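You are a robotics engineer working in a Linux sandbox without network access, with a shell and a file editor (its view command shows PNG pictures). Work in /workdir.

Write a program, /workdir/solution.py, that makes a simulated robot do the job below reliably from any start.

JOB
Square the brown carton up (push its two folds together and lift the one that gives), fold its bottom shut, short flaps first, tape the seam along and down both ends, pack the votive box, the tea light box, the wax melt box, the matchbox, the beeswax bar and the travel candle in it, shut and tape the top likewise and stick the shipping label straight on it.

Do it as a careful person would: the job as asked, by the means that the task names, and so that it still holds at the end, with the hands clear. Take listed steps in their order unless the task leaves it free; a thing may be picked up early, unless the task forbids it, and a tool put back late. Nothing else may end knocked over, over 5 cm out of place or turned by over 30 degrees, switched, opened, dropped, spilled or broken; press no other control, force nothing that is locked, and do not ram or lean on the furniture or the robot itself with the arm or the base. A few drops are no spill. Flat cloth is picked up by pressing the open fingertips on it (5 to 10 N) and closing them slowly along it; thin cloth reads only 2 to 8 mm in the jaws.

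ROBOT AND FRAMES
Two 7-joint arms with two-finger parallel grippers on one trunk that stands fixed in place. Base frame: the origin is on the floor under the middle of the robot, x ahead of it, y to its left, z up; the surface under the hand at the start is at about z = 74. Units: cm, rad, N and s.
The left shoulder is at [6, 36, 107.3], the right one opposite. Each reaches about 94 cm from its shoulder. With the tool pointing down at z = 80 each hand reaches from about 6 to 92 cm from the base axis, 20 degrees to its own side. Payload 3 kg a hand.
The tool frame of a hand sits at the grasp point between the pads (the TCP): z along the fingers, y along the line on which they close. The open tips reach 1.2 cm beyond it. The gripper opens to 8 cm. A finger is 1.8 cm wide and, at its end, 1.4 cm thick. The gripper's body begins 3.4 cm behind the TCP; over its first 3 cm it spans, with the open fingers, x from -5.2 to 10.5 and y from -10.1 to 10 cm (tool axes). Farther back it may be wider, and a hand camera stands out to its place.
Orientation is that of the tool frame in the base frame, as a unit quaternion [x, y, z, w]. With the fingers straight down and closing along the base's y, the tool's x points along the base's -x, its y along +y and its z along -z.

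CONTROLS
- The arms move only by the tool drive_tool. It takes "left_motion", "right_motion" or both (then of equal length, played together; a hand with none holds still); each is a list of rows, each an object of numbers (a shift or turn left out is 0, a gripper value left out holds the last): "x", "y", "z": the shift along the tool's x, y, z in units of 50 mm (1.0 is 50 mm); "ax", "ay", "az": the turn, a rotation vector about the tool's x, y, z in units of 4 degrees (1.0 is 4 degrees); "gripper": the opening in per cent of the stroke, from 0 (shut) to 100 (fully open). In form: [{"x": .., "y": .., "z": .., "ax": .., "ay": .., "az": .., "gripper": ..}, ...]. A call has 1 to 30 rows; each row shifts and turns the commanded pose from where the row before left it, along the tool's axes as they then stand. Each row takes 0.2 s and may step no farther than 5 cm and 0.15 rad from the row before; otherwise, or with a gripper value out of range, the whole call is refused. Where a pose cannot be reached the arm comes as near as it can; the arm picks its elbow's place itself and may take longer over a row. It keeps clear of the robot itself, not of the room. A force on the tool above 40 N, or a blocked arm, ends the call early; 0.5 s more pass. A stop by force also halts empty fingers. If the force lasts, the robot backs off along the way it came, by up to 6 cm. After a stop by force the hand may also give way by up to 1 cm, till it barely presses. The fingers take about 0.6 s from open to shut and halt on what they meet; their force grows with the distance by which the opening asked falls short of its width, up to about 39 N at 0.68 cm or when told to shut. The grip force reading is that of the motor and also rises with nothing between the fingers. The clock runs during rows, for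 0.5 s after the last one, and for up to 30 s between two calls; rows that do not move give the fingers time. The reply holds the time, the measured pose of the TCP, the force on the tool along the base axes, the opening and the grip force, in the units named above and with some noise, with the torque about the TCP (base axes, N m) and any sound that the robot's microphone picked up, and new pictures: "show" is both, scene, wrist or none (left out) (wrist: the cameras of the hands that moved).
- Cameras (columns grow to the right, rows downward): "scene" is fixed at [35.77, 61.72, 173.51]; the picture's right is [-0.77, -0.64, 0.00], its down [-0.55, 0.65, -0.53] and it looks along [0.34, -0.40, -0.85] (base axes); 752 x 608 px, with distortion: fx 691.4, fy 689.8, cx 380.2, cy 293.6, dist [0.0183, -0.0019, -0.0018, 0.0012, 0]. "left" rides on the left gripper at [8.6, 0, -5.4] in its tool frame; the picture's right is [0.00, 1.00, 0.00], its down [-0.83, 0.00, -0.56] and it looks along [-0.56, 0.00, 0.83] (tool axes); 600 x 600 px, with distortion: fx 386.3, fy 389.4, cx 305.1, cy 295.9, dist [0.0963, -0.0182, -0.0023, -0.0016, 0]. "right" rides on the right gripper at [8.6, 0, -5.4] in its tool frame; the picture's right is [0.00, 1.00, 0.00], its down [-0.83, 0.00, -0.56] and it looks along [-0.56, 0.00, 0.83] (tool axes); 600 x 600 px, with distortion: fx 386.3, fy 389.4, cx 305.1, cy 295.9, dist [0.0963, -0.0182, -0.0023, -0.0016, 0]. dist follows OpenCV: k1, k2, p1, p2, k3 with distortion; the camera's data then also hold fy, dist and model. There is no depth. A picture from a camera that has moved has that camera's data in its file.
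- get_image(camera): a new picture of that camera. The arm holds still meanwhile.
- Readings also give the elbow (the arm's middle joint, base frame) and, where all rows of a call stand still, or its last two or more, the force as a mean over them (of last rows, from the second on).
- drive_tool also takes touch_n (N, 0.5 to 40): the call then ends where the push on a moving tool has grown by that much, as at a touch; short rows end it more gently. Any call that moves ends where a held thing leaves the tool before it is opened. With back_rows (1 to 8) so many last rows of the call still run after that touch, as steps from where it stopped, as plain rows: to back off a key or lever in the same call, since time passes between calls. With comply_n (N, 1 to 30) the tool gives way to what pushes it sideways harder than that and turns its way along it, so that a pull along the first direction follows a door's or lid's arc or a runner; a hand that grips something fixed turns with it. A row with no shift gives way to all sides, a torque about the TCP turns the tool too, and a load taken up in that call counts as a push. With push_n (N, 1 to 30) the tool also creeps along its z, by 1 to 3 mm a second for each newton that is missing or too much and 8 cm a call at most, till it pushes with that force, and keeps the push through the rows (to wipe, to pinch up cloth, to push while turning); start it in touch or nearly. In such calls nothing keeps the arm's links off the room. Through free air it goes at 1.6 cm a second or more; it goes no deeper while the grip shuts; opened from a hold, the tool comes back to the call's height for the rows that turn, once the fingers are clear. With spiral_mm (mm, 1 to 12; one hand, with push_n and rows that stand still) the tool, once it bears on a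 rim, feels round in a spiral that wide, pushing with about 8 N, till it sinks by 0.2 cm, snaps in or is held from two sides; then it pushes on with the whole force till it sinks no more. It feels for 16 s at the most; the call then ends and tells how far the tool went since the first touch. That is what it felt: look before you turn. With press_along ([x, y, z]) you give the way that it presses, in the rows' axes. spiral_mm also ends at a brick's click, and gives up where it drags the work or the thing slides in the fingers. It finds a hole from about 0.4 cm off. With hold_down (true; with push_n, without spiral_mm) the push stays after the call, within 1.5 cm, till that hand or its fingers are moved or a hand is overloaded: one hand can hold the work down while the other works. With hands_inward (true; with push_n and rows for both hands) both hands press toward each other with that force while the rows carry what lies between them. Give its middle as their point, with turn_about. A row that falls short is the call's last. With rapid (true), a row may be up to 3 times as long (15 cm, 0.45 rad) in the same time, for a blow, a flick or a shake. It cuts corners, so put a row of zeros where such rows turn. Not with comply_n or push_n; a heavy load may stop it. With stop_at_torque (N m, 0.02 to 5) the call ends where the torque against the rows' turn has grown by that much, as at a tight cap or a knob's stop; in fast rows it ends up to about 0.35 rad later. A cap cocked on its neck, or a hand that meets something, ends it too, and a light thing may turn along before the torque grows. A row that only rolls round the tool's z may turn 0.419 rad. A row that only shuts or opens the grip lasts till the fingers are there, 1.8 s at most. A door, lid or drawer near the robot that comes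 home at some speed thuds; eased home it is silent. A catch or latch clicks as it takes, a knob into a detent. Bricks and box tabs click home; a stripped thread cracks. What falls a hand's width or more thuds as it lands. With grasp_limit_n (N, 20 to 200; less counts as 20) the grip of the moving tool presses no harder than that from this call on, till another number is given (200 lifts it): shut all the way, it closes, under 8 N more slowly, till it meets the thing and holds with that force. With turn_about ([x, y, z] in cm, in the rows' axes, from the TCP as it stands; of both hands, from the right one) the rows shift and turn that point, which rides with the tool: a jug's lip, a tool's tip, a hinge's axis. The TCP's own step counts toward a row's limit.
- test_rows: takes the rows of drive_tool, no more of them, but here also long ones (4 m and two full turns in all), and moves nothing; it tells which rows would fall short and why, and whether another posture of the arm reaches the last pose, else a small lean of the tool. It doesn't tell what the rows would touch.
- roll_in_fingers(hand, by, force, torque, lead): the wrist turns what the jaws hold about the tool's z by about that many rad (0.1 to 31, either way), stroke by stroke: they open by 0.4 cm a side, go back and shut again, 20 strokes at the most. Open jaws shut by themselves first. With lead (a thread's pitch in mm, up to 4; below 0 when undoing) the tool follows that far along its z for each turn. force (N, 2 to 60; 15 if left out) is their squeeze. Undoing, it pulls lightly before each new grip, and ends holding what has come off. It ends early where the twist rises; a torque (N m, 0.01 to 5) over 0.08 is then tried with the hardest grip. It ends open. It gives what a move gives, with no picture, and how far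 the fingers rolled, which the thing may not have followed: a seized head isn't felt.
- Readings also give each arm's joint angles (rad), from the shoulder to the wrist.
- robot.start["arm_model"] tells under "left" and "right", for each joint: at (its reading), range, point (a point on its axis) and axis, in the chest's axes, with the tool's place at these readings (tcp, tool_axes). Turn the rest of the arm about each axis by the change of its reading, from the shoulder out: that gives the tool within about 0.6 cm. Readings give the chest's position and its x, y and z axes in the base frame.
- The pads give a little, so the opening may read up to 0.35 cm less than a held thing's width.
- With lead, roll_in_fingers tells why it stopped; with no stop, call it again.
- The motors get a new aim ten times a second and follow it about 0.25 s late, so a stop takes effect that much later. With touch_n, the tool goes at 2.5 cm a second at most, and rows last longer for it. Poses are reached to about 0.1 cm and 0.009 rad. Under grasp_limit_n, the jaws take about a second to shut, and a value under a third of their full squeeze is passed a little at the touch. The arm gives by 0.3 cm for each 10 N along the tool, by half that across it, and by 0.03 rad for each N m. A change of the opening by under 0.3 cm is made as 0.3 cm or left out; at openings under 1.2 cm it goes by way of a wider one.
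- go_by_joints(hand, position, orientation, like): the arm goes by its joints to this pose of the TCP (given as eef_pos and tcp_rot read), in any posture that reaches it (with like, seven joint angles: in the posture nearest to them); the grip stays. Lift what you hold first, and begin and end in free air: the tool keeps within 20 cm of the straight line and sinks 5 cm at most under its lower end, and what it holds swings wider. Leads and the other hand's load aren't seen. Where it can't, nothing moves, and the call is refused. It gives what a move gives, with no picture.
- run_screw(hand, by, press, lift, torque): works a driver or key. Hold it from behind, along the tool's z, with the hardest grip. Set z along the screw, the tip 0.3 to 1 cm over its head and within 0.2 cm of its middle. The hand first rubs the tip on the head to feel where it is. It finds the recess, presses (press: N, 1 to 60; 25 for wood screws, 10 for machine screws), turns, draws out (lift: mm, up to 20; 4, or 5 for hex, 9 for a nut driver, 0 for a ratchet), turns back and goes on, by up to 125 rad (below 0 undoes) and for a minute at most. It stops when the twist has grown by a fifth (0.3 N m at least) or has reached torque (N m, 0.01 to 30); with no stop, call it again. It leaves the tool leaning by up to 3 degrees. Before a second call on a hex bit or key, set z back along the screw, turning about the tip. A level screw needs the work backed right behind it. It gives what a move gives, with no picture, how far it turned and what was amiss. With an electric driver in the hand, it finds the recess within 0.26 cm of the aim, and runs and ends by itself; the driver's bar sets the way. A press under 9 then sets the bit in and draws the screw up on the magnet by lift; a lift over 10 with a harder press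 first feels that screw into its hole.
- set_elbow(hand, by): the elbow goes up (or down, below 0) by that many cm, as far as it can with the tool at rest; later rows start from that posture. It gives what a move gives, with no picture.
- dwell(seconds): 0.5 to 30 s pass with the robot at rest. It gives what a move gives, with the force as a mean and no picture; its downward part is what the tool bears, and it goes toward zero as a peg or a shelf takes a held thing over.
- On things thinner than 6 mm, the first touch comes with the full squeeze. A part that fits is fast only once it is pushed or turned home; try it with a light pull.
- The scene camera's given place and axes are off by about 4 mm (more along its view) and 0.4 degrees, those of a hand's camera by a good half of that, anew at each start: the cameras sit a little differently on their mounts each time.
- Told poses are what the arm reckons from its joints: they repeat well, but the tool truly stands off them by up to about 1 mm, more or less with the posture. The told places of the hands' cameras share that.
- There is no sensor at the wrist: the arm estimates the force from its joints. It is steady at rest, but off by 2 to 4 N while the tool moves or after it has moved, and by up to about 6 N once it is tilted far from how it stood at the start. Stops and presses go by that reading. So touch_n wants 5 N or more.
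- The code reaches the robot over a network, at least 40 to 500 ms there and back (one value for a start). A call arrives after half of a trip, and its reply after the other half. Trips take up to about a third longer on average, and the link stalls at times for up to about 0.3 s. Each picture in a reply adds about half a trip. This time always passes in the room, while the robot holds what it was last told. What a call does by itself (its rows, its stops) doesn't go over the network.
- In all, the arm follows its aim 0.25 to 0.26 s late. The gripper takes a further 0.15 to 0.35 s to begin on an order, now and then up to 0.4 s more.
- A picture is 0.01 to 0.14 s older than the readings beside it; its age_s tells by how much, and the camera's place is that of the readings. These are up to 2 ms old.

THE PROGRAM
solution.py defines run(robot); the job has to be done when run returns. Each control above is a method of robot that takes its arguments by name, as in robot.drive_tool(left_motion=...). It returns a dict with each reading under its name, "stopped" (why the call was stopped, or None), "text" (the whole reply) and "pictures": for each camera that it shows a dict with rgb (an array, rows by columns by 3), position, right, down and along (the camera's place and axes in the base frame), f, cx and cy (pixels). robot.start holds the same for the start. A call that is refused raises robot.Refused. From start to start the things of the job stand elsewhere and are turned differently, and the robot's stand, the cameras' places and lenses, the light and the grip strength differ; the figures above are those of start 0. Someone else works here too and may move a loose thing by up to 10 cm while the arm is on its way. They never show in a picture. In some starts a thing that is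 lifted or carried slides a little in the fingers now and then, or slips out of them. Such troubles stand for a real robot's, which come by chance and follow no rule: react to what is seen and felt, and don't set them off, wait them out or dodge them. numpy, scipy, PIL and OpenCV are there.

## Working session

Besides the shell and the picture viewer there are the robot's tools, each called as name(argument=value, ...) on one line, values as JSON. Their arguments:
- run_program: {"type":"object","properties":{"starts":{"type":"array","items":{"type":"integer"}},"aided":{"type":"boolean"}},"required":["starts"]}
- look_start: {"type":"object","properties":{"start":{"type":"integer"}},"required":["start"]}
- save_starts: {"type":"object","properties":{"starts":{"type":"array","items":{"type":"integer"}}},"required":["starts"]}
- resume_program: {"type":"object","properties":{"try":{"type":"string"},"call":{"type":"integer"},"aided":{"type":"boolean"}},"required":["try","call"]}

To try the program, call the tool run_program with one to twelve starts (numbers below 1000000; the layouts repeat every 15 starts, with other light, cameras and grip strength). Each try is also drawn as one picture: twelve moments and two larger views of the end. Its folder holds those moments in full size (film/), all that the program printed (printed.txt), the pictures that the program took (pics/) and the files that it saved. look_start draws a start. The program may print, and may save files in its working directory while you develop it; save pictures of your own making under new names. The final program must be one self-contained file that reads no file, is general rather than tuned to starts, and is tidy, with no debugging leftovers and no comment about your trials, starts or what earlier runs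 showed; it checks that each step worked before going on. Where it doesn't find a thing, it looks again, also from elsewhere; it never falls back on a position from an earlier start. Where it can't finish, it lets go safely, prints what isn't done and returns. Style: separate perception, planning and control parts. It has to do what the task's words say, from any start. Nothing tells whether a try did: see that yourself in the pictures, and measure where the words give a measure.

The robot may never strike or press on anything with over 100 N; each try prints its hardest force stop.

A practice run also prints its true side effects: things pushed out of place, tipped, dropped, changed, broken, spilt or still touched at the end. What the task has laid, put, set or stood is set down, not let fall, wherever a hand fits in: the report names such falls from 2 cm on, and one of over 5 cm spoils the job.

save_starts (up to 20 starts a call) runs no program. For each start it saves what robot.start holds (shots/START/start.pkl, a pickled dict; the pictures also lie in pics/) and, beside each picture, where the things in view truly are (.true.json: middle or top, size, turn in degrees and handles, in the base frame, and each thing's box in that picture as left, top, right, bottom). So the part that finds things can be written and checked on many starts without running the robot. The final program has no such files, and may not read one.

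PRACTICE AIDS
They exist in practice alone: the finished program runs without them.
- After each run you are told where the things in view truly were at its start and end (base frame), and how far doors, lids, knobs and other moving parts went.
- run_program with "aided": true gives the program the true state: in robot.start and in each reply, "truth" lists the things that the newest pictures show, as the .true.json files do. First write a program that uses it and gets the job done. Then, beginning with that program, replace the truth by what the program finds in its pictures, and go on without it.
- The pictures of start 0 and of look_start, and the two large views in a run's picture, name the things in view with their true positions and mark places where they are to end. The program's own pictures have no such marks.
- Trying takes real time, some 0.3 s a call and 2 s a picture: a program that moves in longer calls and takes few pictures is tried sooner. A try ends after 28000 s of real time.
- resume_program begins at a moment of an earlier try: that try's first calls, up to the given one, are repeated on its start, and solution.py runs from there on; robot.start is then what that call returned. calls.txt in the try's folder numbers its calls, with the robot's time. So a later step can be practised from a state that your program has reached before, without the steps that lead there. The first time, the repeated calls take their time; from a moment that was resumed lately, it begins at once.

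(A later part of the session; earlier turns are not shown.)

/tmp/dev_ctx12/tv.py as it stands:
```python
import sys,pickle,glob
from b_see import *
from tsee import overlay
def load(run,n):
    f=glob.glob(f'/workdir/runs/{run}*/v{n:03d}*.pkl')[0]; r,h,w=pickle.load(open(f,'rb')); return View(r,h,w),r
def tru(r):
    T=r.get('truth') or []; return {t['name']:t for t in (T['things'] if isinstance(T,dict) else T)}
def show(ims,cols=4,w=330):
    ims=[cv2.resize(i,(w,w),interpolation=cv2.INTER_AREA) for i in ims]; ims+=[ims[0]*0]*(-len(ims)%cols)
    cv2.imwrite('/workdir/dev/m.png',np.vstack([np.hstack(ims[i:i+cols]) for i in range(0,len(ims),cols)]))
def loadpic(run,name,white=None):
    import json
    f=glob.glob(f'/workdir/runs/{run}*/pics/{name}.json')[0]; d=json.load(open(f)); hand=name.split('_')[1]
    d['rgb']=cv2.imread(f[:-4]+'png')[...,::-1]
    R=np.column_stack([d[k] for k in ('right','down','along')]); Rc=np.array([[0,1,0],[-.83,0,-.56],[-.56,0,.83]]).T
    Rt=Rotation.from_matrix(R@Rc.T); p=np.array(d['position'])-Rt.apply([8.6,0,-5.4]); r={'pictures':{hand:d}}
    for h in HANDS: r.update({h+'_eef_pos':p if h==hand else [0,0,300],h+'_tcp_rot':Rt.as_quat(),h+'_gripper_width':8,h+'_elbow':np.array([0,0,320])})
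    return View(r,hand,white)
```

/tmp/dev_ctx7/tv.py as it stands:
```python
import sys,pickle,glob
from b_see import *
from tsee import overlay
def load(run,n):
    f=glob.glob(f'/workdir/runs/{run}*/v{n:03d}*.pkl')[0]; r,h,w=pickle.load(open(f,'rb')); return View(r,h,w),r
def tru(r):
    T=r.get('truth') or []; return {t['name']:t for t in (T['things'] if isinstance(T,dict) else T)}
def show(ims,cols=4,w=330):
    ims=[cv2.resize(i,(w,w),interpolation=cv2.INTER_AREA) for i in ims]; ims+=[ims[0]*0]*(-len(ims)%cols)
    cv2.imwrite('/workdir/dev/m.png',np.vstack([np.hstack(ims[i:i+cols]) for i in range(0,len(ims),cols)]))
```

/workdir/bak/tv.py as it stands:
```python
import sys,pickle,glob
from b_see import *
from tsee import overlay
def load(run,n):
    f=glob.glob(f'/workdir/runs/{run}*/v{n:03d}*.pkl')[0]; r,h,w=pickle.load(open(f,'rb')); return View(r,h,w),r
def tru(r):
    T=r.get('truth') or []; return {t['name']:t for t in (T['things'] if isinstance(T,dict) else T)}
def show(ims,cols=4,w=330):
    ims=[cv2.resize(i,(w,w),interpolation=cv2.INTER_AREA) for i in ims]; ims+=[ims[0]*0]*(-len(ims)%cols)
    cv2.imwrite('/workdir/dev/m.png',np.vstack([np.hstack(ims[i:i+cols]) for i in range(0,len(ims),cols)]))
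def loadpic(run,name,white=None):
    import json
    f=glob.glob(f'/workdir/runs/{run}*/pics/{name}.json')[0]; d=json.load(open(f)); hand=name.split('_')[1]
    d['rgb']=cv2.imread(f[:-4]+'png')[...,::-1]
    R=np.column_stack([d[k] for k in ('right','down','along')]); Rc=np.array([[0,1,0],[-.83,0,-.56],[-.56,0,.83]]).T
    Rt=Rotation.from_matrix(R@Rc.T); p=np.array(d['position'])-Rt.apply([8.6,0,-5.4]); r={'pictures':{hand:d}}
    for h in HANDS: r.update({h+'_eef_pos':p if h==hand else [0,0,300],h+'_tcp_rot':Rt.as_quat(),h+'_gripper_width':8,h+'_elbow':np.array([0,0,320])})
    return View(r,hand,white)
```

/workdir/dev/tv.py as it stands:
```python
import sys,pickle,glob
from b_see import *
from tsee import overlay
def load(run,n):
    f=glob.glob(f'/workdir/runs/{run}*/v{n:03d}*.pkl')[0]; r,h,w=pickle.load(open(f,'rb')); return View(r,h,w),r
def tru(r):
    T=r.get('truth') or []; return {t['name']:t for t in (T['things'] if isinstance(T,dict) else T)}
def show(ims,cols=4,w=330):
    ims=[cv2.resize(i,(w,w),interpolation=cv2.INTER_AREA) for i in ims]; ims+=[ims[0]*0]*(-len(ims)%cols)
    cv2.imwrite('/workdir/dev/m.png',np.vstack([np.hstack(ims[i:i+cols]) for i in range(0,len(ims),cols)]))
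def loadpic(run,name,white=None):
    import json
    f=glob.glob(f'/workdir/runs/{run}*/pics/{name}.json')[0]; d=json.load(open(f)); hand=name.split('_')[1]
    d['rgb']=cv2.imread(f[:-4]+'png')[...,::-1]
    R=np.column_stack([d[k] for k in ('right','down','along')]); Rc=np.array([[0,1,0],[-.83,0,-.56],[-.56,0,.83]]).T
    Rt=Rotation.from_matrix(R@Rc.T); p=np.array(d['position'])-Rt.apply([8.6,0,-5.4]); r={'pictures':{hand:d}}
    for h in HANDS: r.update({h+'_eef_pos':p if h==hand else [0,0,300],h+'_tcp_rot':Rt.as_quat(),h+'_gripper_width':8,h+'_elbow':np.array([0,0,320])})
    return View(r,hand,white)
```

```bash
cd /workdir/dev; head -c 29000 d_control.py
```

```text
from c_plan import *  #D
from b_see import reported_pose  #D
from dbg2 import *  #D


# ======================================================================================================================
# Control: pose-level moves on top of the robot's controls, and the skills that are made of them
# ======================================================================================================================

class Arms:
    """Both hands. `aim` is the pose that each was last told, from which the next rows start."""

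    def __init__(self, robot):
        self.robot, self.reply, self.sounds = robot, robot.start, []
        self.aim = {hand: self.pose(hand) for hand in HANDS}

    def call(self, control, **arguments):
        """Call a control of the robot and note what the microphone picked up."""
        try:
            reply = getattr(self.robot, control)(**arguments)
        except self.robot.Refused as why:
            raise Stopped(f"{control} was refused: {why}") from why
        finally:  #D
            count(control)  #D
        for line in reply["text"].splitlines():
            if line.startswith("heard:"):
                self.sounds += line[len("heard:"):].replace(",", " ").split()
        return reply

    def pose(self, hand):
        return reported_pose(self.reply, hand)

    def force(self, hand):
        return np.array(self.reply[hand + "_force"], float)

    def torque(self, hand):
        return np.array(self.reply[hand + "_torque"], float)

    def jaw(self, hand):
        return self.reply[hand + "_gripper_width"]

    def grip_force(self, hand):
        return self.reply[hand + "_finger_force"]

    def heard(self):
        """The sounds since this was last asked."""
        sounds, self.sounds = self.sounds, []
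        return sounds

    def picture(self, hand):
        """A new picture, together with the latest readings."""
        return {**self.reply, **self.call("get_image", camera=hand)}

    def forget_aim(self, hand):
        self.aim[hand] = self.pose(hand)

    def _rows(self, hand, poses):
        rows, last = [], self.aim[hand]
        for pose in poses:
            shift = last.local(pose.p) / 5
            spin = Rotation.from_matrix(last.R.T @ pose.R).as_rotvec() / math.radians(4)
            row = dict(zip(("x", "y", "z", "ax", "ay", "az"), map(float, np.r_[shift, spin])))
            if pose.jaw is not None:
                row["gripper"] = float(np.clip(pose.jaw * 12.5, 0, 100))
            rows.append(row)
            last = pose
        return rows

    def _fill(self, ways, step, turn):
        """Subdivide the hands' waypoints alike, so that no row is longer than asked."""
        filled, last = {hand: [] for hand in ways}, dict(self.aim)
        for k in range(max(map(len, ways.values()))):
            goal = {hand: way[min(k, len(way) - 1)] for hand, way in ways.items()}
            rows = max(math.ceil(max(np.linalg.norm(goal[h].p - last[h].p) / step,
                                     turn_between(last[h].R, goal[h].R) / turn, 1) - 1e-6) for h in ways)
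            for hand in ways:
                filled[hand] += [between(last[hand], goal[hand], (i + 1) / rows) for i in range(rows)]
            last = goal
        return filled

    def follow(self, ways, step=4.0, turn=7.5, **options):
        """Drive each hand through its waypoints; gives why that ended early, or None."""
        ways = self._fill(ways, step, turn)
        for first in range(0, max(map(len, ways.values())), 30):
            part = {hand: way[first:first + 30] for hand, way in ways.items()}
            self.reply = self.call("drive_tool", **{h + "_motion": self._rows(h, w) for h, w in part.items()}, **options)
            why = self.reply["stopped"] or next((line for line in self.reply["text"].splitlines() if "out of reach" in line), None)
            for hand, way in part.items():
                self.aim[hand] = self.pose(hand) if why or "push_n" in options else way[-1].opened(None)
            if why:
                note(self, why)  #D
                return why
        return None

    def drive(self, ways, **options):
        """As follow, where an early end is a failure."""
        why = self.follow(ways, **options)
        if why:
            raise Stopped(why)

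    def move(self, hand, *poses, **options):
        self.drive({hand: list(poses)}, **options)

    def shift(self, hand, by, **options):
        self.move(hand, self.aim[hand].shifted(by), **options)

    def press(self, hand, poses, force, toward, **options):
        """Follow the poses while pushing in a base-frame direction."""
        along = [float(v) for v in self.aim[hand].R.T @ unit(toward)]
        self.move(hand, *poses, push_n=force, press_along=along, **options)

    def travel(self, ways, **options):
        """A move through free air that ends exactly at its goals."""
        self.drive(ways, **options)
        for hand in ways:
            self.forget_aim(hand)
        off = {hand: way[-1:] for hand, way in ways.items() if way[-1].apart(self.aim[hand]) > 0.2}
        if off:
            self.drive(off)
        for hand, way in ways.items():
            if way[-1].apart(self.pose(hand)) > 1:
                self.forget_aim(hand)
                raise Stopped(f"the {hand} hand does not reach {np.round(way[-1].p)}")

    def swing(self, ways, **options):
        """As travel, with the wrists turning toward the first waypoints the way that they can."""
        self.travel({hand: swing_over(hand, self.aim[hand], way[0]) + way[1:] for hand, way in ways.items()}, **options)

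    def reaches(self, hand, poses):
        """Whether the arm could go through these poses from its present posture."""
        return "fall short" not in self.call("test_rows", **{hand + "_motion": self._rows(hand, poses)})["text"]

    def _go_by_joints(self, hand, pose, posture):
        try:
            self.reply = self.call("go_by_joints", hand=hand, position=pose.p.tolist(),
                                   orientation=Rotation.from_matrix(pose.R).as_quat().tolist(), like=np.radians(posture).tolist())
        except Stopped as why:
            note(self, why)  #D
            return self.swing({hand: [pose]})
        self.forget_aim(hand)
        if self.reply["stopped"]:
            raise Stopped(self.reply["stopped"])

    def jump(self, hand, pose, posture=None):
        """Take the empty hand through high, free air to a pose, and the arm to a posture: a plain one if none is given.

        A twisted arm swings wide as it unwinds, so it does that on its own side.
        """
        if posture is None and np.degrees(np.abs(self.reply[hand + "_joint angles"]))[[2, 4]].max() > 75:
            say("~", end="")  #D
            self.follow({hand: [Pose(PARK[hand].p, self.aim[hand].R)]})
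            self._go_by_joints(hand, PARK[hand], plain_posture(hand, PARK[hand]))
        self._go_by_joints(hand, pose, posture or plain_posture(hand, pose))
        if pose.jaw is not None and abs(self.jaw(hand) - pose.jaw) > 0.5:
            self.set_jaw(hand, pose.jaw)

    def set_jaw(self, hand, width, **options):
        self.follow({hand: [self.aim[hand].opened(width)]}, **options)

    def rise(self, height, hands=HANDS):
        """Lift the hands that are below that height, and draw them in a little if they are stretched out."""
        ways = {}
        for hand in hands:
            if self.aim[hand].p[2] < height - 1:
                ways[hand] = [within_reach(hand, self.aim[hand].at_height(height), 3)]
        why = ways and self.follow(ways)
        if why and self.reply["stopped"]:
            raise Stopped(why)


def drag_flat_carton(arms, carton, by):
    """Slide the flat carton under the open fingertips of the left hand."""
    pose = Pose(carton.middle * [1, 1, 0] + (TABLE + 1.3 + TIP) * Z, tool_axes(-Z, -carton.axis), 8)
    arms.swing({LEFT: [pose.shifted(15 * Z), pose.shifted(0.5 * Z)]})
    arms.press(LEFT, [arms.aim[LEFT]] * 8, 14, -Z)
    arms.press(LEFT, [arms.aim[LEFT].shifted(by)], 14, -Z, step=0.5)
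    arms.shift(LEFT, 3 * Z, step=1)


def open_folds(arms, carton, fingers, by):
    """Push the folds together, lift the right one, slide the carton `by`, and take its walls up to square."""
    axis, across = carton.axis, carton.across

    def raise_fold(start, end, force):
        way = [arms.aim[RIGHT].shifted(carton.fold(skew) - carton.fold(start)) for skew in sweep(start, end, 2)]
        arms.press(RIGHT, way, force, across)
        if (arms.aim[RIGHT].p - way[-1].p) @ across > 3.5:
            raise Failed("the fold slipped off the fingers")

    def at_fold(skew):
        lane = (fingers[RIGHT].p - carton.hinge) @ axis
        return Pose(carton.fold(skew) + by + lane * axis - across + (0.6 - ramp(skew, 50, 80)) * Z, fingers[RIGHT].R)

    outside = {hand: pose.shifted(0.35 * SIDE[hand] * across) for hand, pose in fingers.items()}
    arms.travel({hand: [pose.shifted(2 * Z)] for hand, pose in outside.items()})
    arms.drive({hand: [pose] for hand, pose in outside.items()}, step=0.4)
    arms.drive({LEFT: [fingers[LEFT].shifted(-0.3 * across)], RIGHT: [fingers[RIGHT].shifted(1.3 * across)]}, step=0.5)
    skew = carton.skew
    if skew < 6:
        arms.press(RIGHT, [arms.aim[RIGHT]] * 12, 29, across)
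        arms.press(RIGHT, [arms.aim[RIGHT].shifted(2 * Z)], 29, across, step=0.15)
        skew = 8.5
    raise_fold(skew, max(skew + 2, 22), 16)
    raise_fold(max(skew + 2, 22), 46, 9)
    arms.shift(LEFT, 0.3 * Z, step=0.2)
    arms.drive({hand: [arms.aim[hand].shifted(by)] for hand in HANDS}, step=1)
    upright = arms.aim[LEFT]
    arms.move(LEFT, *[upright.turned(axis, -tilt, upright.at(-0.9, 0, TIP)).shifted(max(0, 1.8 * sin(tilt) - 0.25) * Z - 1.2 * sin(tilt) * across)
                      for tilt in sweep(0, 28, 4)])
    arms.move(RIGHT, *map(at_fold, sweep(50, 92, 2)))
    arms.move(RIGHT, *map(at_fold, sweep(92, 46, 3)))
    arms.drive({LEFT: [arms.aim[LEFT].shifted(2 * across + 6 * Z)], RIGHT: [arms.aim[RIGHT].shifted(6 * Z - 3 * across)]}, step=2)


def set_creases(arms, carton, lane, confirm):
    """Take the raised fold far over to the left, so that the walls spring back to square."""
    across, brace = carton.across, brace_pose(carton).shifted(lane * carton.axis)
    carton = carton.shifted(lane * carton.axis - 0.2 * across)

    def arc(start, end, sink):
        return [hook_pose(carton, skew, sink) for skew in sweep(start, end, 2.5)]

    def pressed(start, end, force):
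        off = arms.aim[RIGHT].p - hook_pose(carton, start).p
        arms.press(RIGHT, [pose.shifted(off) for pose in arc(start, end, 0)], force, -Z)

    # The walls give at a touch, so the one fingertip first presses them down a little: then the other is sure to be under the fold.
    first = carton.skew - 9
    hook = hook_pose(carton, first, 0.4)
    arms.swing({LEFT: [brace.shifted(22 * Z + 3 * across), brace.shifted(8 * Z + 2 * across)],
                RIGHT: [hook.shifted(16 * Z - 1.5 * across), hook.shifted(10 * Z - 1.5 * across)]})
    confirm()
    arms.drive({LEFT: [brace.shifted(0.3 * Z + 1.5 * across)], RIGHT: [hook.shifted(4 * Z - 1.2 * across)]}, step=2)
    arms.move(LEFT, brace, step=0.4)
    arms.move(RIGHT, hook.shifted(-1.2 * across), hook.shifted(-0.3 * across), step=0.5)
    arms.move(RIGHT, *[hook_pose(carton, skew, 0.4 - 0.3 * ramp(skew, first, first + 15)) for skew in sweep(first, 78, 2.5)])
    arms.press(RIGHT, [arms.aim[RIGHT]] * 6, 22, -Z)
    arms.shift(LEFT, 2.0 * across + 0.3 * Z, step=0.5)
    pressed(78, 94, 22)
    summit = arms.aim[RIGHT].p[2] + SHORT * (1 - sin(94))
    arms.move(LEFT, *[arms.aim[LEFT].shifted(by) for by in (2 * across + 6 * Z, 12 * across + 14 * Z, 24 * across + 26 * Z - 6 * X)])
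    # Unbraced, the carton may slide under the push; how far the fold has sunk tells how far it has really gone over.
    for _ in range(5):
        pressed(94, 100, 22)
        sunk = summit - arms.aim[RIGHT].p[2]
        say(f"sunk{sunk:.2f}")  #D
        if sunk > 0.3:
            break
    else:
        raise Failed("the carton slides instead of folding over")
    skew = min(90 + math.degrees(math.acos(1 - sunk / SHORT)), 118)
    say(f"slid{(arms.aim[RIGHT].p - hook_pose(carton, skew).p) @ across:.1f},{(arms.aim[RIGHT].p - hook_pose(carton, skew).p)[2]:.1f}")  #D
    off = arms.aim[RIGHT].p - hook_pose(carton, skew).p
    carton, high = carton.shifted(off @ across * across), max(off[2] - 0.2, 0)
    arms.move(RIGHT, *arc(skew, 120, 0.1 - high), *arc(120, 137, -high))
    arms.move(RIGHT, *arc(137, 110, -high), *arc(110, 95, -0.2 - high))
    arms.shift(RIGHT, Z - 2 * across, step=0.4)
    arms.shift(RIGHT, 5 * Z)


def stand_up(arms, carton, station, confirm):
    """Pinch the upper bottom flap of the lying tube, let the tube hang from it, and stand it on its top flaps."""
    axis, across, e1, e2 = carton.axis, carton.across, station.R[:, 0], station.R[:, 1]
    crease = carton.fold(carton.skew) + LONG / 2 * across + CARD / 2 * Z - DEPTH / 2 * axis
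    pinch = Pose(crease - (FLAP - 1.8) * axis, tool_axes(axis, -across), 5)
    arms.swing({RIGHT: [pinch.shifted(14 * Z - 9 * axis), pinch.shifted(-6 * axis)]})
    confirm()
    arms.move(RIGHT, pinch, step=1.5)
    arms.set_jaw(RIGHT, 0)
    arms.shift(RIGHT, 16 * Z, step=2)
    crease = station.at(-SHORT / 2 * cos(carton.skew), -SHORT / 2, FLAP + DEPTH)
    stood = Pose(crease + (FLAP - 1.8) * Z - CARD / 2 * e2, tool_axes(-Z, -e1))
    hanging = stood.turned(e1, 3, crease)
    arms.move(RIGHT, Pose(arms.aim[RIGHT].p, tool_axes(-Z, -across)), hanging.shifted(7.5 * Z), step=2, turn=6)
    arms.move(RIGHT, hanging.shifted(0.1 * Z), stood, step=0.8, turn=3)
    arms.set_jaw(RIGHT, 4)
    arms.shift(RIGHT, 8 * Z)


def fold_short_flaps(arms, carton, confirm):
    """Bend both short flaps far in, so that they stay nearly shut."""
    rim, (e1, e2, _) = carton.rim, carton.rim.R.T
    first = {LEFT: carton.flaps[FAR_FLAP] - 18, RIGHT: carton.flaps[NEAR_FLAP] - 18}

    def touch(hand, angle):
        end, tilt, yaw = (1, 14 * ramp(angle, 20, 90) - 2, 35) if hand == LEFT else (-1, 38, 30)
        R = rot(e2, end * tilt) @ tool_axes(-Z, end * (cos(yaw) * e2 + sin(yaw) * e1))
        return on_flap(rim.at(end * LONG / 2, -end * 0.8, -0.4), -end * e1, R, max(angle, first[hand]), 5.4 - ramp(angle, 10, 70))

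    ready, start = {hand: touch(hand, first[hand]) for hand in HANDS}, min(first.values())
    aside = {LEFT: 18 * e2 - 3 * e1, RIGHT: -18 * e2}
    arms.swing({hand: [pose.shifted(8 * Z + aside[hand]), pose.shifted(6 * Z)] for hand, pose in ready.items()})
    confirm()
    arms.drive({hand: [pose] for hand, pose in ready.items()}, step=2)
    arms.drive({hand: [touch(hand, angle) for angle in (*sweep(start, 135, 5), *sweep(135, 55, 6))] for hand in HANDS})
    arms.drive({LEFT: [arms.aim[LEFT].shifted(12 * Z - 2 * e1)], RIGHT: [arms.aim[RIGHT].shifted(12 * Z - 12 * e1)]})


def shut_long_flaps(arms, carton, confirm):
    """Shut the long flaps and leave the left hand holding both down.

    They would jam on the corners of the short flaps, so the left hand keeps those flat till the right flap is over them.
    """
    rim, (e1, e2, _) = carton.rim, carton.rim.R.T
    left, right = carton.flaps[[LEFT_FLAP, RIGHT_FLAP]]
    hold = Pose.placing([0, 0, TIP], rim.at(0, 3.6, -0.3), rot(e1, -4) @ tool_axes(-Z, e2), 8)
    pinch = Pose(rim.at(-LONG / 2 + 0.7, -SHORT / 2 - CARD / 2, 6), tool_axes(e1, Z))

    def rolled(angle):
        return pinch.turned(e1, -angle, rim.at(0, -SHORT / 2, 0))

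    def straddle(angle, reach=4.2):
        out = -(reach if angle > 0 else FLAP) * sin(angle)
        touch = rim.at(-2, SHORT / 2 + CARD * cos(angle) + out, reach * cos(angle) + CARD * sin(angle))
        return Pose.placing([0, 0, TIP], touch - 4 * e2, rot(e2, 18) @ tool_axes(-Z, -e1), 8)

    first = rolled(right).opened(4.5)
    arms.swing({LEFT: [hold.shifted(15 * Z)], RIGHT: [first.shifted(-9 * e1 + 10 * Z - 6 * e2), first.shifted(-7 * e1 + 3 * Z)]})
    confirm()
    if max(left, right) < 22:
        arms.move(LEFT, hold.shifted(4 * Z), hold, step=1.5)
    arms.move(RIGHT, first.shifted(-5 * e1), first, step=2)
    arms.set_jaw(RIGHT, 0)
    arms.move(RIGHT, *map(rolled, sweep(right, 50, 5)))
    ready = straddle(left).shifted(1.8 * e2)
    arms.move(LEFT, hold.shifted(12 * Z), ready.shifted(8 * Z))
    arms.move(RIGHT, *map(rolled, sweep(50, 73, 5)))
    arms.move(LEFT, ready, step=2)
    arms.move(LEFT, *map(straddle, sweep(left - 5, 72, 5)))
    arms.set_jaw(RIGHT, 1.6)
    arms.shift(RIGHT, -6 * e1, step=1.5)
    arms.move(LEFT, *map(straddle, (78, 85, 90)))
    level = Pose(arms.aim[RIGHT].p - 12 * e2 + 4 * Z, pinch.R)
    arms.move(RIGHT, level, Pose(level.p + 4 * e1 - 12 * e2 + 6 * Z, rot(e2, -40) @ tool_axes(-Z, -e2)))
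    leaning = arms.aim[LEFT]
    arms.press(LEFT, [leaning.turned(e2, tilt - 18, leaning.at(0, 0, TIP)).shifted(0.9 * (abs(sin(tilt)) - sin(18)) * Z)
                      for tilt in sweep(18, -29, 4)], 12, -Z)
    arms.press(LEFT, [arms.aim[LEFT]] * 8, 25, -Z, hold_down=True)


def hold_seam(arms, top):
    """Hold down long flaps that already lie shut."""
    e1, e2, _ = top.R.T
    hold = Pose.placing([0, 0, TIP], top.at(-2, 0, 0.2), rot(e2, -29) @ tool_axes(-Z, -e1), 8)
    arms.swing({LEFT: [hold.shifted(15 * Z), hold.shifted(3 * Z)]})
    arms.move(LEFT, hold, step=0.7)
    arms.press(LEFT, [arms.aim[LEFT]] * 8, 25, -Z, hold_down=True)


def hold_left_flap(arms, top):
    """Take the left hand off the seam and hold the carton down beside it."""
    e1, e2, _ = top.R.T
    side = Pose.placing([0.9, 0, TIP], top.at(0, 6.3, 0), rot(e1, -35) @ tool_axes(-Z, e2), 8)
    lifted = arms.aim[LEFT].shifted(4 * Z)
    arms.move(LEFT, lifted, step=0.7)
    arms.travel({LEFT: [lifted.shifted(14 * e2 + 2 * Z), side.shifted(10 * e2 + 6 * Z), side.shifted(3 * Z)]})
    arms.move(LEFT, side.shifted(0.2 * Z), step=0.7)
    arms.press(LEFT, [arms.aim[LEFT]] * 8, 22, -Z, hold_down=True)


def renew_hold(arms):
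    """An overload of either hand ends the left hand's push on the carton."""
    if arms.force(LEFT)[2] < 14:
        say("renew")  #D
        arms.press(LEFT, [arms.aim[LEFT]] * 8, 23, -Z, hold_down=True)


class Taping:
    """One strip from the gun in the right hand: up the far wall, along the seam toward the robot, down the near wall.

    The gun rips as tape pays out and snaps as it is cut. It twists in the jaws if pressed hard, so its pressure is
    set by how far the hand is told into the card, and it passes both corners with room to spare.
    """

    END, TAIL = LONG / 2 + CARD, 5.0
    START = END + ROLLER_RADIUS + 2.5, -TAIL - 0.2, 87

    def __init__(self, arms, top):
        self.arms, self.top, self.grip, self.handle, self.attached = arms, top, GUN_GRASP, arms.jaw(RIGHT), False
        self.e1, self.e2, self.free, self.snaps = top.R[:, 0], top.R[:, 1], 0.0, 0

    def gun(self, along, height, slope, twist=0):
        """The hand that has the roller at a place, or presses it toward the robot from there by a twist of the jaws."""
        hand = gun_frame(self.top.at(along, 0, height), -self.e1, slope) * self.grip
        return hand.turned(self.e2, twist, hand.p)

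    def roller(self):
        return self.top.local((self.arms.pose(RIGHT) * self.grip.inverse()).p)

    def twisting(self):
        """The torque with which the far wall pushes the roller back."""
        return self.free - self.arms.torque(RIGHT) @ self.e2

    def roll(self, *stations, **options):
        """Take the roller through places as for `gun`; gives whether tape paid out on the way."""
        self.arms.move(RIGHT, *[self.gun(*station) for station in stations], **options)
        return self.listen(*stations[-1][3:])

    def listen(self, twist=0):
        tlog(self, "")  #D
        sounds = [sound for sound in self.arms.heard() if sound in ("rip", "snap")]
        self.attached = sounds[-1] == "rip" if sounds else self.attached
        self.snaps += sounds.count("snap")
        if abs(self.arms.jaw(RIGHT) - self.handle) > 0.3 + twist / 20:
            raise Failed("the gun has turned in the fingers")
        return "rip" in sounds

    def approach(self):
        """Raise the gun about its heavy head, which would sag in the fingers if lifted level, and carry it low to the far wall."""
        arms, start = self.arms, self.gun(*self.START)
        low = carried_low(Pose(start.p - 4 * self.e2, rot(self.e1, -40) @ start.R), self.grip, 1.0)
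        arms.move(RIGHT, *gun_turn(arms.aim[RIGHT], low.R, self.grip, 0.3), step=2.5, turn=5)
        arms.travel({RIGHT: [beside(self.top, low), low, start]}, step=2.5)

    def allow_for(self, slide):
        """Go on with the gun as it now sits in the fingers, unless that is too far off."""
        if abs(slide[0]) > 1.5 or abs(slide[3]) > 10:
            raise Failed("the gun has slid in the fingers")
        if abs(slide[0]) > 0.5 or abs(slide[3]) > 2.5:
            self.grip = gun_grip(slide)
            self.arms.travel({RIGHT: [self.gun(*self.START)]}, step=1.5)

    def finish(self):
        """Lay the rest of the strip; gives whether it is all in one piece."""
        self.along_seam()
        self.down_near_wall()
        whole = not self.snaps
        self.cut()
        return whole

    def up_far_wall(self):
        arms, wall, low = self.arms, self.END + ROLLER_RADIUS, -self.TAIL - 0.2
        self.roll((wall + 1.2, low, 87), step=0.7)
        self.free = arms.torque(RIGHT) @ self.e2
        for along in sweep(wall + 1.2, wall - 2.4, 0.3):
            if self.roll((along, low, 87)) or self.twisting() > 0.3:
                break
        else:
            raise Failed("the roller does not meet the far wall")
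        say("|touch")  #D
        # Jaws bear more the farther they are twisted on the handle, which makes up for a weak grip.
        along, least = along - 1.0, np.clip(1.1 * (30 - arms.grip_force(RIGHT)), 0, 12)
        for twist in (least, least + 2, least + 4):
            self.roll((along, low + 0.3 + (twist - least) / 12, 87, twist), step=0.3, turn=1.5)
            if self.attached:
                break
        self.roll((along, low + 1.2, 87, twist), step=0.4)
        self.snaps = 0
        if not self.roll((along, -0.7, 87, twist), (along, -0.1, 87), (along, ROLLER_RADIUS + 0.8, 87), step=0.5, turn=2):
            raise Failed("no tape was laid on the far wall")

    def over_far_corner(self):
        """Set the roller on the top, and give where. The gun may have slid and turned in the jaws on its way up the wall."""
        for clearance, landing in zip((0.8, 1.6, 2.4, 3.2, 4.0), self.END - np.array([1.0, 1.6, 2.2, 2.6, 3.0])):
            self.arms.move(RIGHT, *[self.gun(along, ROLLER_RADIUS + clearance, 87) for along in (self.roller()[0], landing + 0.2)], step=0.4)
            say(f"c{self.twisting():.1f}", end=" ")  #D
            if self.twisting() < 0.45:
                self.arms.follow({RIGHT: [self.gun(landing, ROLLER_RADIUS - 0.3, 87)]}, step=0.3, touch_n=12)
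                self.listen()
                if self.twisting() < 0.55:
                    return landing
        raise Failed("the roller is caught on the far corner")

    def along_seam(self):
        say("|top")  #D
        landing = self.over_far_corner()
        for along, slope in ((landing - 0.3, 87), (landing - 1.1, 88), (5, 95)):
            self.roll((along, self.roller()[2] - 0.3, slope), step=0.6)
        # The roller now bears on the top, whose height is known: that tells where the handle really sits in the jaws.
        self.grip = self.grip.shifted((ROLLER_RADIUS - 0.05 - self.roller()[2]) * X)
        hold_left_flap(self.arms, self.top)
        height = ROLLER_RADIUS - 0.4
        if not self.roll((0, height, 80), (-5, height, 80), (1 - self.END, height, 70), step=0.6):
            raise Failed("no tape was laid along the seam")

    def down_near_wall(self):
        say("|near")  #D
        arms, clear, height = self.arms, -self.END - ROLLER_RADIUS - 1.0, ROLLER_RADIUS - 0.2
        self.roll((-self.END - 0.4, height, 68), (clear, height, 65), step=0.4)
        self.roll(*[(clear, 0.2, slope) for slope in sweep(65, 0, 5)], (clear, -0.5, 0))
        for firmer in (0.15, 0.45, 0.75):
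            free = arms.force(RIGHT) @ self.e1  #D
            arms.follow({RIGHT: [self.gun(clear + 2.6, -1.5, 0)]}, step=0.12, touch_n=9)
            self.listen()
            say(f"P{free - arms.force(RIGHT) @ self.e1:.0f}", end=" ")  #D
            if self.roller()[2] > -0.3:
                raise Failed("the roller is caught on the near corner")
            pressed = arms.aim[RIGHT].shifted(firmer * self.e1)
            arms.move(RIGHT, pressed.shifted(-0.4 * Z), pressed.shifted((-self.TAIL - self.roller()[2]) * Z), step=0.5)
            say(f"P{free - arms.force(RIGHT) @ self.e1:.0f}", end=" ")  #D
            if self.listen():
                return
            self.roll((clear, -self.TAIL, 0), (clear, -0.5, 0), step=1)
        raise Failed("no tape was laid on the near wall")

    def cut(self):
        """Tip the gun about its roller till the blade crosses the taut tape."""
        say("|cut")  #D
        arms = self.arms
        axle = (arms.aim[RIGHT] * self.grip.inverse()).p
        for turn in (30, 10, 10, 5, 5, 5, 5, 5):
            if not self.attached:
                break
            arms.move(RIGHT, *[arms.aim[RIGHT].turned(self.e2, angle, axle).shifted(-angle / 200 * Z) for angle in sweep(0, turn, 3)])
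            self.listen()
        if self.attached:
            raise Failed("the tape was not cut")
        arms.shift(RIGHT, -4 * self.e1, step=0.8)
        arms.forget_aim(RIGHT)


def take_gun(arms, grasp):
    arms.move(RIGHT, grasp.shifted(4 * Z), grasp, step=1.5)
    arms.set_jaw(RIGHT, 0)
    if not 1.7 < arms.jaw(RIGHT) < 2.7:
        raise Failed("the fingers did not close on the gun's handle")


def return_gun(arms, place, grip, top):
    """Carry the gun round the right side of the carton to just over its place."""
    way = gun_turn(gun_grasp(place, grip), arms.aim[RIGHT].R, grip, 4.5)
    arms.travel({RIGHT: [beside(top, arms.aim[RIGHT].shifted(Z)), *way[::-1]]}, step=2.5, turn=5)


def slide_gun(arms, way):
    """Press the open fingertips on the gun's roll and take it along over the table."""
    arms.swing({RIGHT: [way[0].backed(26), way[0].backed(3)]})
    arms.follow({RIGHT: [way[0].shifted(-0.5 * Z)]}, step=0.3, touch_n=9)
    if arms.pose(RIGHT).p[2] > way[0].p[2] + 1:
        raise Failed("the fingers did not come down on the gun's roll")
    arms.press(RIGHT, [arms.aim[RIGHT]] * 8, 20, -Z)
    for first in range(1, len(way), 9):
        arms.press(RIGHT, [pose.at_height(arms.aim[RIGHT].p[2]) for pose in way[first:first + 9]], 20, -Z, step=0.8, turn=3)
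    arms.shift(RIGHT, 6 * Z, step=1.5)


def lay_gun_down(arms, grasp):
    arms.move(RIGHT, grasp.shifted(2.5 * Z), step=1)
    arms.follow({RIGHT: [grasp.shifted(-0.3 * Z)]}, step=0.3, touch_n=10)
    say(f"gun{arms.pose(RIGHT).p[2] - grasp.p[2]:.1f}")  #D
    arms.set_jaw(RIGHT, 6)
    arms.shift(RIGHT, 8 * Z)


def turn_over(arms, carton, station, confirm):
    """Clamp the long walls and roll the carton onto its taped bottom.

    Fingertips hold only where they lie nearly flat on the wall; a hand that is pitched down more merely backs it.
    """
    depth, half = 8.4, SHORT / 2 + CARD
    start, end = carton.top.shifted(-(depth + 0.15) * Z), station.shifted((depth - 0.1) * Z)

    def hands(axle, roll, left_pitch, right_pitch, play=-0.6):
        e1, e2, upper = axle.R[:, 0], axle.R[:, 1], 0.9 * Z
        left, right = tool_axes(-e2, Z), rot(e2, roll) @ tool_axes(e2, -Z)
        return {hand: Pose.placing(upper @ R + [0, 0, TIP], axle.p + SIDE[hand] * (half + play) * e2 + upper, rot(e1, SIDE[hand] * pitch) @ R, jaw)
                for hand, R, pitch, jaw in ((LEFT, left, left_pitch, 0), (RIGHT, right, right_pitch, 8))}

    def ways(*stages):
        return {hand: [hands(*stage)[hand] for stage in stages] for hand in HANDS}

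    for hand in HANDS:
        arms.jump(hand, Pose(start.at(-2, 23 * SIDE[hand], 24), DOWN if hand == LEFT else tool_axes(-Z, -Y)))
    arms.travel({hand: [pose.shifted(14 * Z), pose.shifted(5 * Z)] for hand, pose in hands(start, 0, 8, 42, 4).items()})
    confirm()
    arms.travel(ways((start, 0, 8, 42, 3)))
    arms.drive(ways((start, 0, 8, 42)), step=0.5)
    up, over = start.at_height(TABLE + 23), end.at_height(TABLE + 23)
    arms.drive(ways((up, 0, 8, 42)), step=1.5)
    arms.drive(ways(*[(up, 0, 8, pitch) for pitch in sweep(42, 0, 4)], *[(up, 0, pitch, 0) for pitch in sweep(8, 25, 4)]))
    arms.drive(ways(*[(between(up, over, roll / 180), roll, 25, 0) for roll in sweep(0, 180, 5)], (over, 180, 25, 4), (over, 180, 25, 9)))
    arms.drive(ways((end.shifted(2 * Z), 180, 25, 9)), step=1.5)
    arms.drive(ways((end, 180, 25, 9)), step=0.4)
    arms.drive(ways((end, 180, 25, 9, 3)), step=0.6)
    arms.drive(ways((end.shifted(26 * Z), 180,
```

```bash
cd /workdir/dev; tail -c +29001 d_control.py
```

```text
 25, 25, 12)))


def flare_long_flaps(arms, carton, confirm):
    """Bend the long flaps far out, so that they stay clear of the hand that packs."""
    rim, (e1, e2, _) = carton.rim, carton.rim.R.T
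    first = {LEFT: -max(carton.flaps[LEFT_FLAP], 3) - 10, RIGHT: -max(carton.flaps[RIGHT_FLAP], 3) - 10}

    def touch(hand, bend):
        side = SIDE[hand]
        R = rot(e1, -side * 15) @ tool_axes(-Z, side * e2)
        return on_flap(rim.at(0, side * (SHORT / 2 + CARD), 0), side * e2, R, max(bend, first[hand]), 6)

    ready = {hand: touch(hand, first[hand]) for hand in HANDS}
    arms.swing({hand: [pose.shifted(12 * Z + 8 * SIDE[hand] * e2), pose.shifted(5 * Z)] for hand, pose in ready.items()})
    confirm()
    arms.drive({hand: [pose] for hand, pose in ready.items()}, step=1.5)
    arms.drive({hand: [touch(hand, bend) for bend in (*sweep(min(first.values()), 115, 5), *sweep(115, 50, 6))] for hand in HANDS})
    arms.drive({hand: [arms.aim[hand].shifted(10 * Z)] for hand in HANDS})


def holds(arms, name):
    return arms.jaw(LEFT) > min(SIZE[name]) - 0.5 and arms.grip_force(LEFT) > 5


def grasp_good(arms, name, grasp):
    """Close on the good from the hover, and lift it off the table."""
    arms.move(LEFT, grasp.backed(5), step=1.5)
    why = arms.follow({LEFT: [grasp]}, step=0.5, touch_n=10)
    if why and arms.aim[LEFT].apart(grasp, 3) > 0.7:
        raise Stopped(why)
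    arms.set_jaw(LEFT, 0, grasp_limit_n=20)
    if not holds(arms, name) or arms.jaw(LEFT) > grasp.jaw - 0.5:
        raise Failed(f"the fingers did not close on the {name}")
    arms.shift(LEFT, 3 * Z + unit(SHOULDER[LEFT] - grasp.p), step=1)


def set_down(arms, name, goal, feel=True):
    """Lower the held good till it bears on what is under it, and let it go."""
    arms.travel({LEFT: [goal.at_height(min(arms.aim[LEFT].p[2], goal.p[2] + 4.5))]}, step=2)
    if not holds(arms, name):
        raise Failed(f"the {name} slipped out of the fingers")
    if not arms.follow({LEFT: [goal.shifted(0.5 * Z)]}, step=0.4, touch_n=10) and feel:
        arms.follow({LEFT: [goal.shifted(-0.8 * Z)]}, step=0.12, touch_n=7)
    if arms.pose(LEFT).p[2] > goal.p[2] + 1.2:
        say(f"high{arms.pose(LEFT).p[2] - goal.p[2]:.1f}")  #D
        arms.press(LEFT, [arms.aim[LEFT]] * 12, 14, -Z)
    say(f"{name[:3]}{arms.pose(LEFT).p[2] - goal.p[2]:.1f}")  #D
    arms.set_jaw(LEFT, arms.jaw(LEFT) + 1.5)


def push_aside(arms, floor):
    """Push the box just set down to the right wall, where the hand has no room to set it."""
    R = arms.aim[LEFT].R
    start, end = Pose(floor.at(0, 5.0, 4.2), R), Pose(floor.at(0, 1.2, 4.2), R)
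    arms.move(LEFT, start.shifted(2.5 * Z).opened(0), start, step=1)
    arms.move(LEFT, end, step=0.5)
    arms.move(LEFT, end.shifted(floor.R[:, 1] + Z), end.shifted(floor.R[:, 1] + 5 * Z), step=1)


def take_label(arms, label):
    """Pinch the label's free end and peel it off the feeder."""
    forward, pinch = label.R[:, 0], label_pinch(label)
    arms.travel({RIGHT: [pinch.shifted(-5 * forward - 0.5 * Z)]})
    arms.move(RIGHT, pinch.shifted(-0.5 * Z), pinch, step=1)
    arms.set_jaw(RIGHT, 0)
    rep(arms, "label")  #D
    arms.shift(RIGHT, -2 * forward + 2 * Z, step=0.4)
    arms.shift(RIGHT, -5 * forward + 14 * Z, step=1)


def stick_label(arms, place, lowest):
    """Set the label's far end on the carton, lay it down toward the robot, and slide the finger out from under it."""
    e1, first = place.R[:, 0], laying_pose(place, 58)
    arms.travel({RIGHT: [first.shifted(6 * Z).opened(0), first.shifted(Z)]}, step=2.5)
    arms.move(RIGHT, first, step=0.4)
    arms.move(RIGHT, *[laying_pose(place, slope) for slope in (*sweep(58, 30, 3), *sweep(30, lowest, 1.5), 14.5)])
    arms.move(RIGHT, *[arms.aim[RIGHT].shifted(0.25 * Z).opened(1.6)] * 2)
    arms.shift(RIGHT, -4.5 * e1, step=0.3)
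    arms.shift(RIGHT, -3 * e1 + 8 * Z, step=1)


def smooth_label(arms, label):
    """Stroke the label down from end to end with the shut fingertips."""
    e1 = label.R[:, 0]
    start = Pose.placing([0.9, 0, TIP], label.at(LABEL_LENGTH / 2 - 1.5, -1, 0), rot(e1, 20) @ label_axes(e1, 90), 0)
    arms.travel({RIGHT: [start.shifted(8 * Z), start.shifted(0.6 * Z)]})
    arms.press(RIGHT, [arms.aim[RIGHT]] * 6, 8, -Z)
    arms.press(RIGHT, [arms.aim[RIGHT].shifted((3 - LABEL_LENGTH) * e1)], 8, -Z, step=0.4)
    arms.shift(RIGHT, 6 * Z, step=1.5)
```

```bash
cd /workdir/dev; cat > t_m.py <<'E'
from tv import *
ims=[]
for f in sys.argv[1].split(','):
    r,h,w=pickle.load(open(glob.glob('/workdir/runs/'+f.replace(':','/v')+'*.pkl')[0],'rb')); ims.append(np.ascontiguousarray(r['pictures'][h]['rgb'][...,::-1]))
show(ims,*map(int,sys.argv[2:]))
E
./rp t_m.py 095_start47:243,096_start62:240,095_start41:241,096_start56:309 4 400
```

```text
(no output)
```

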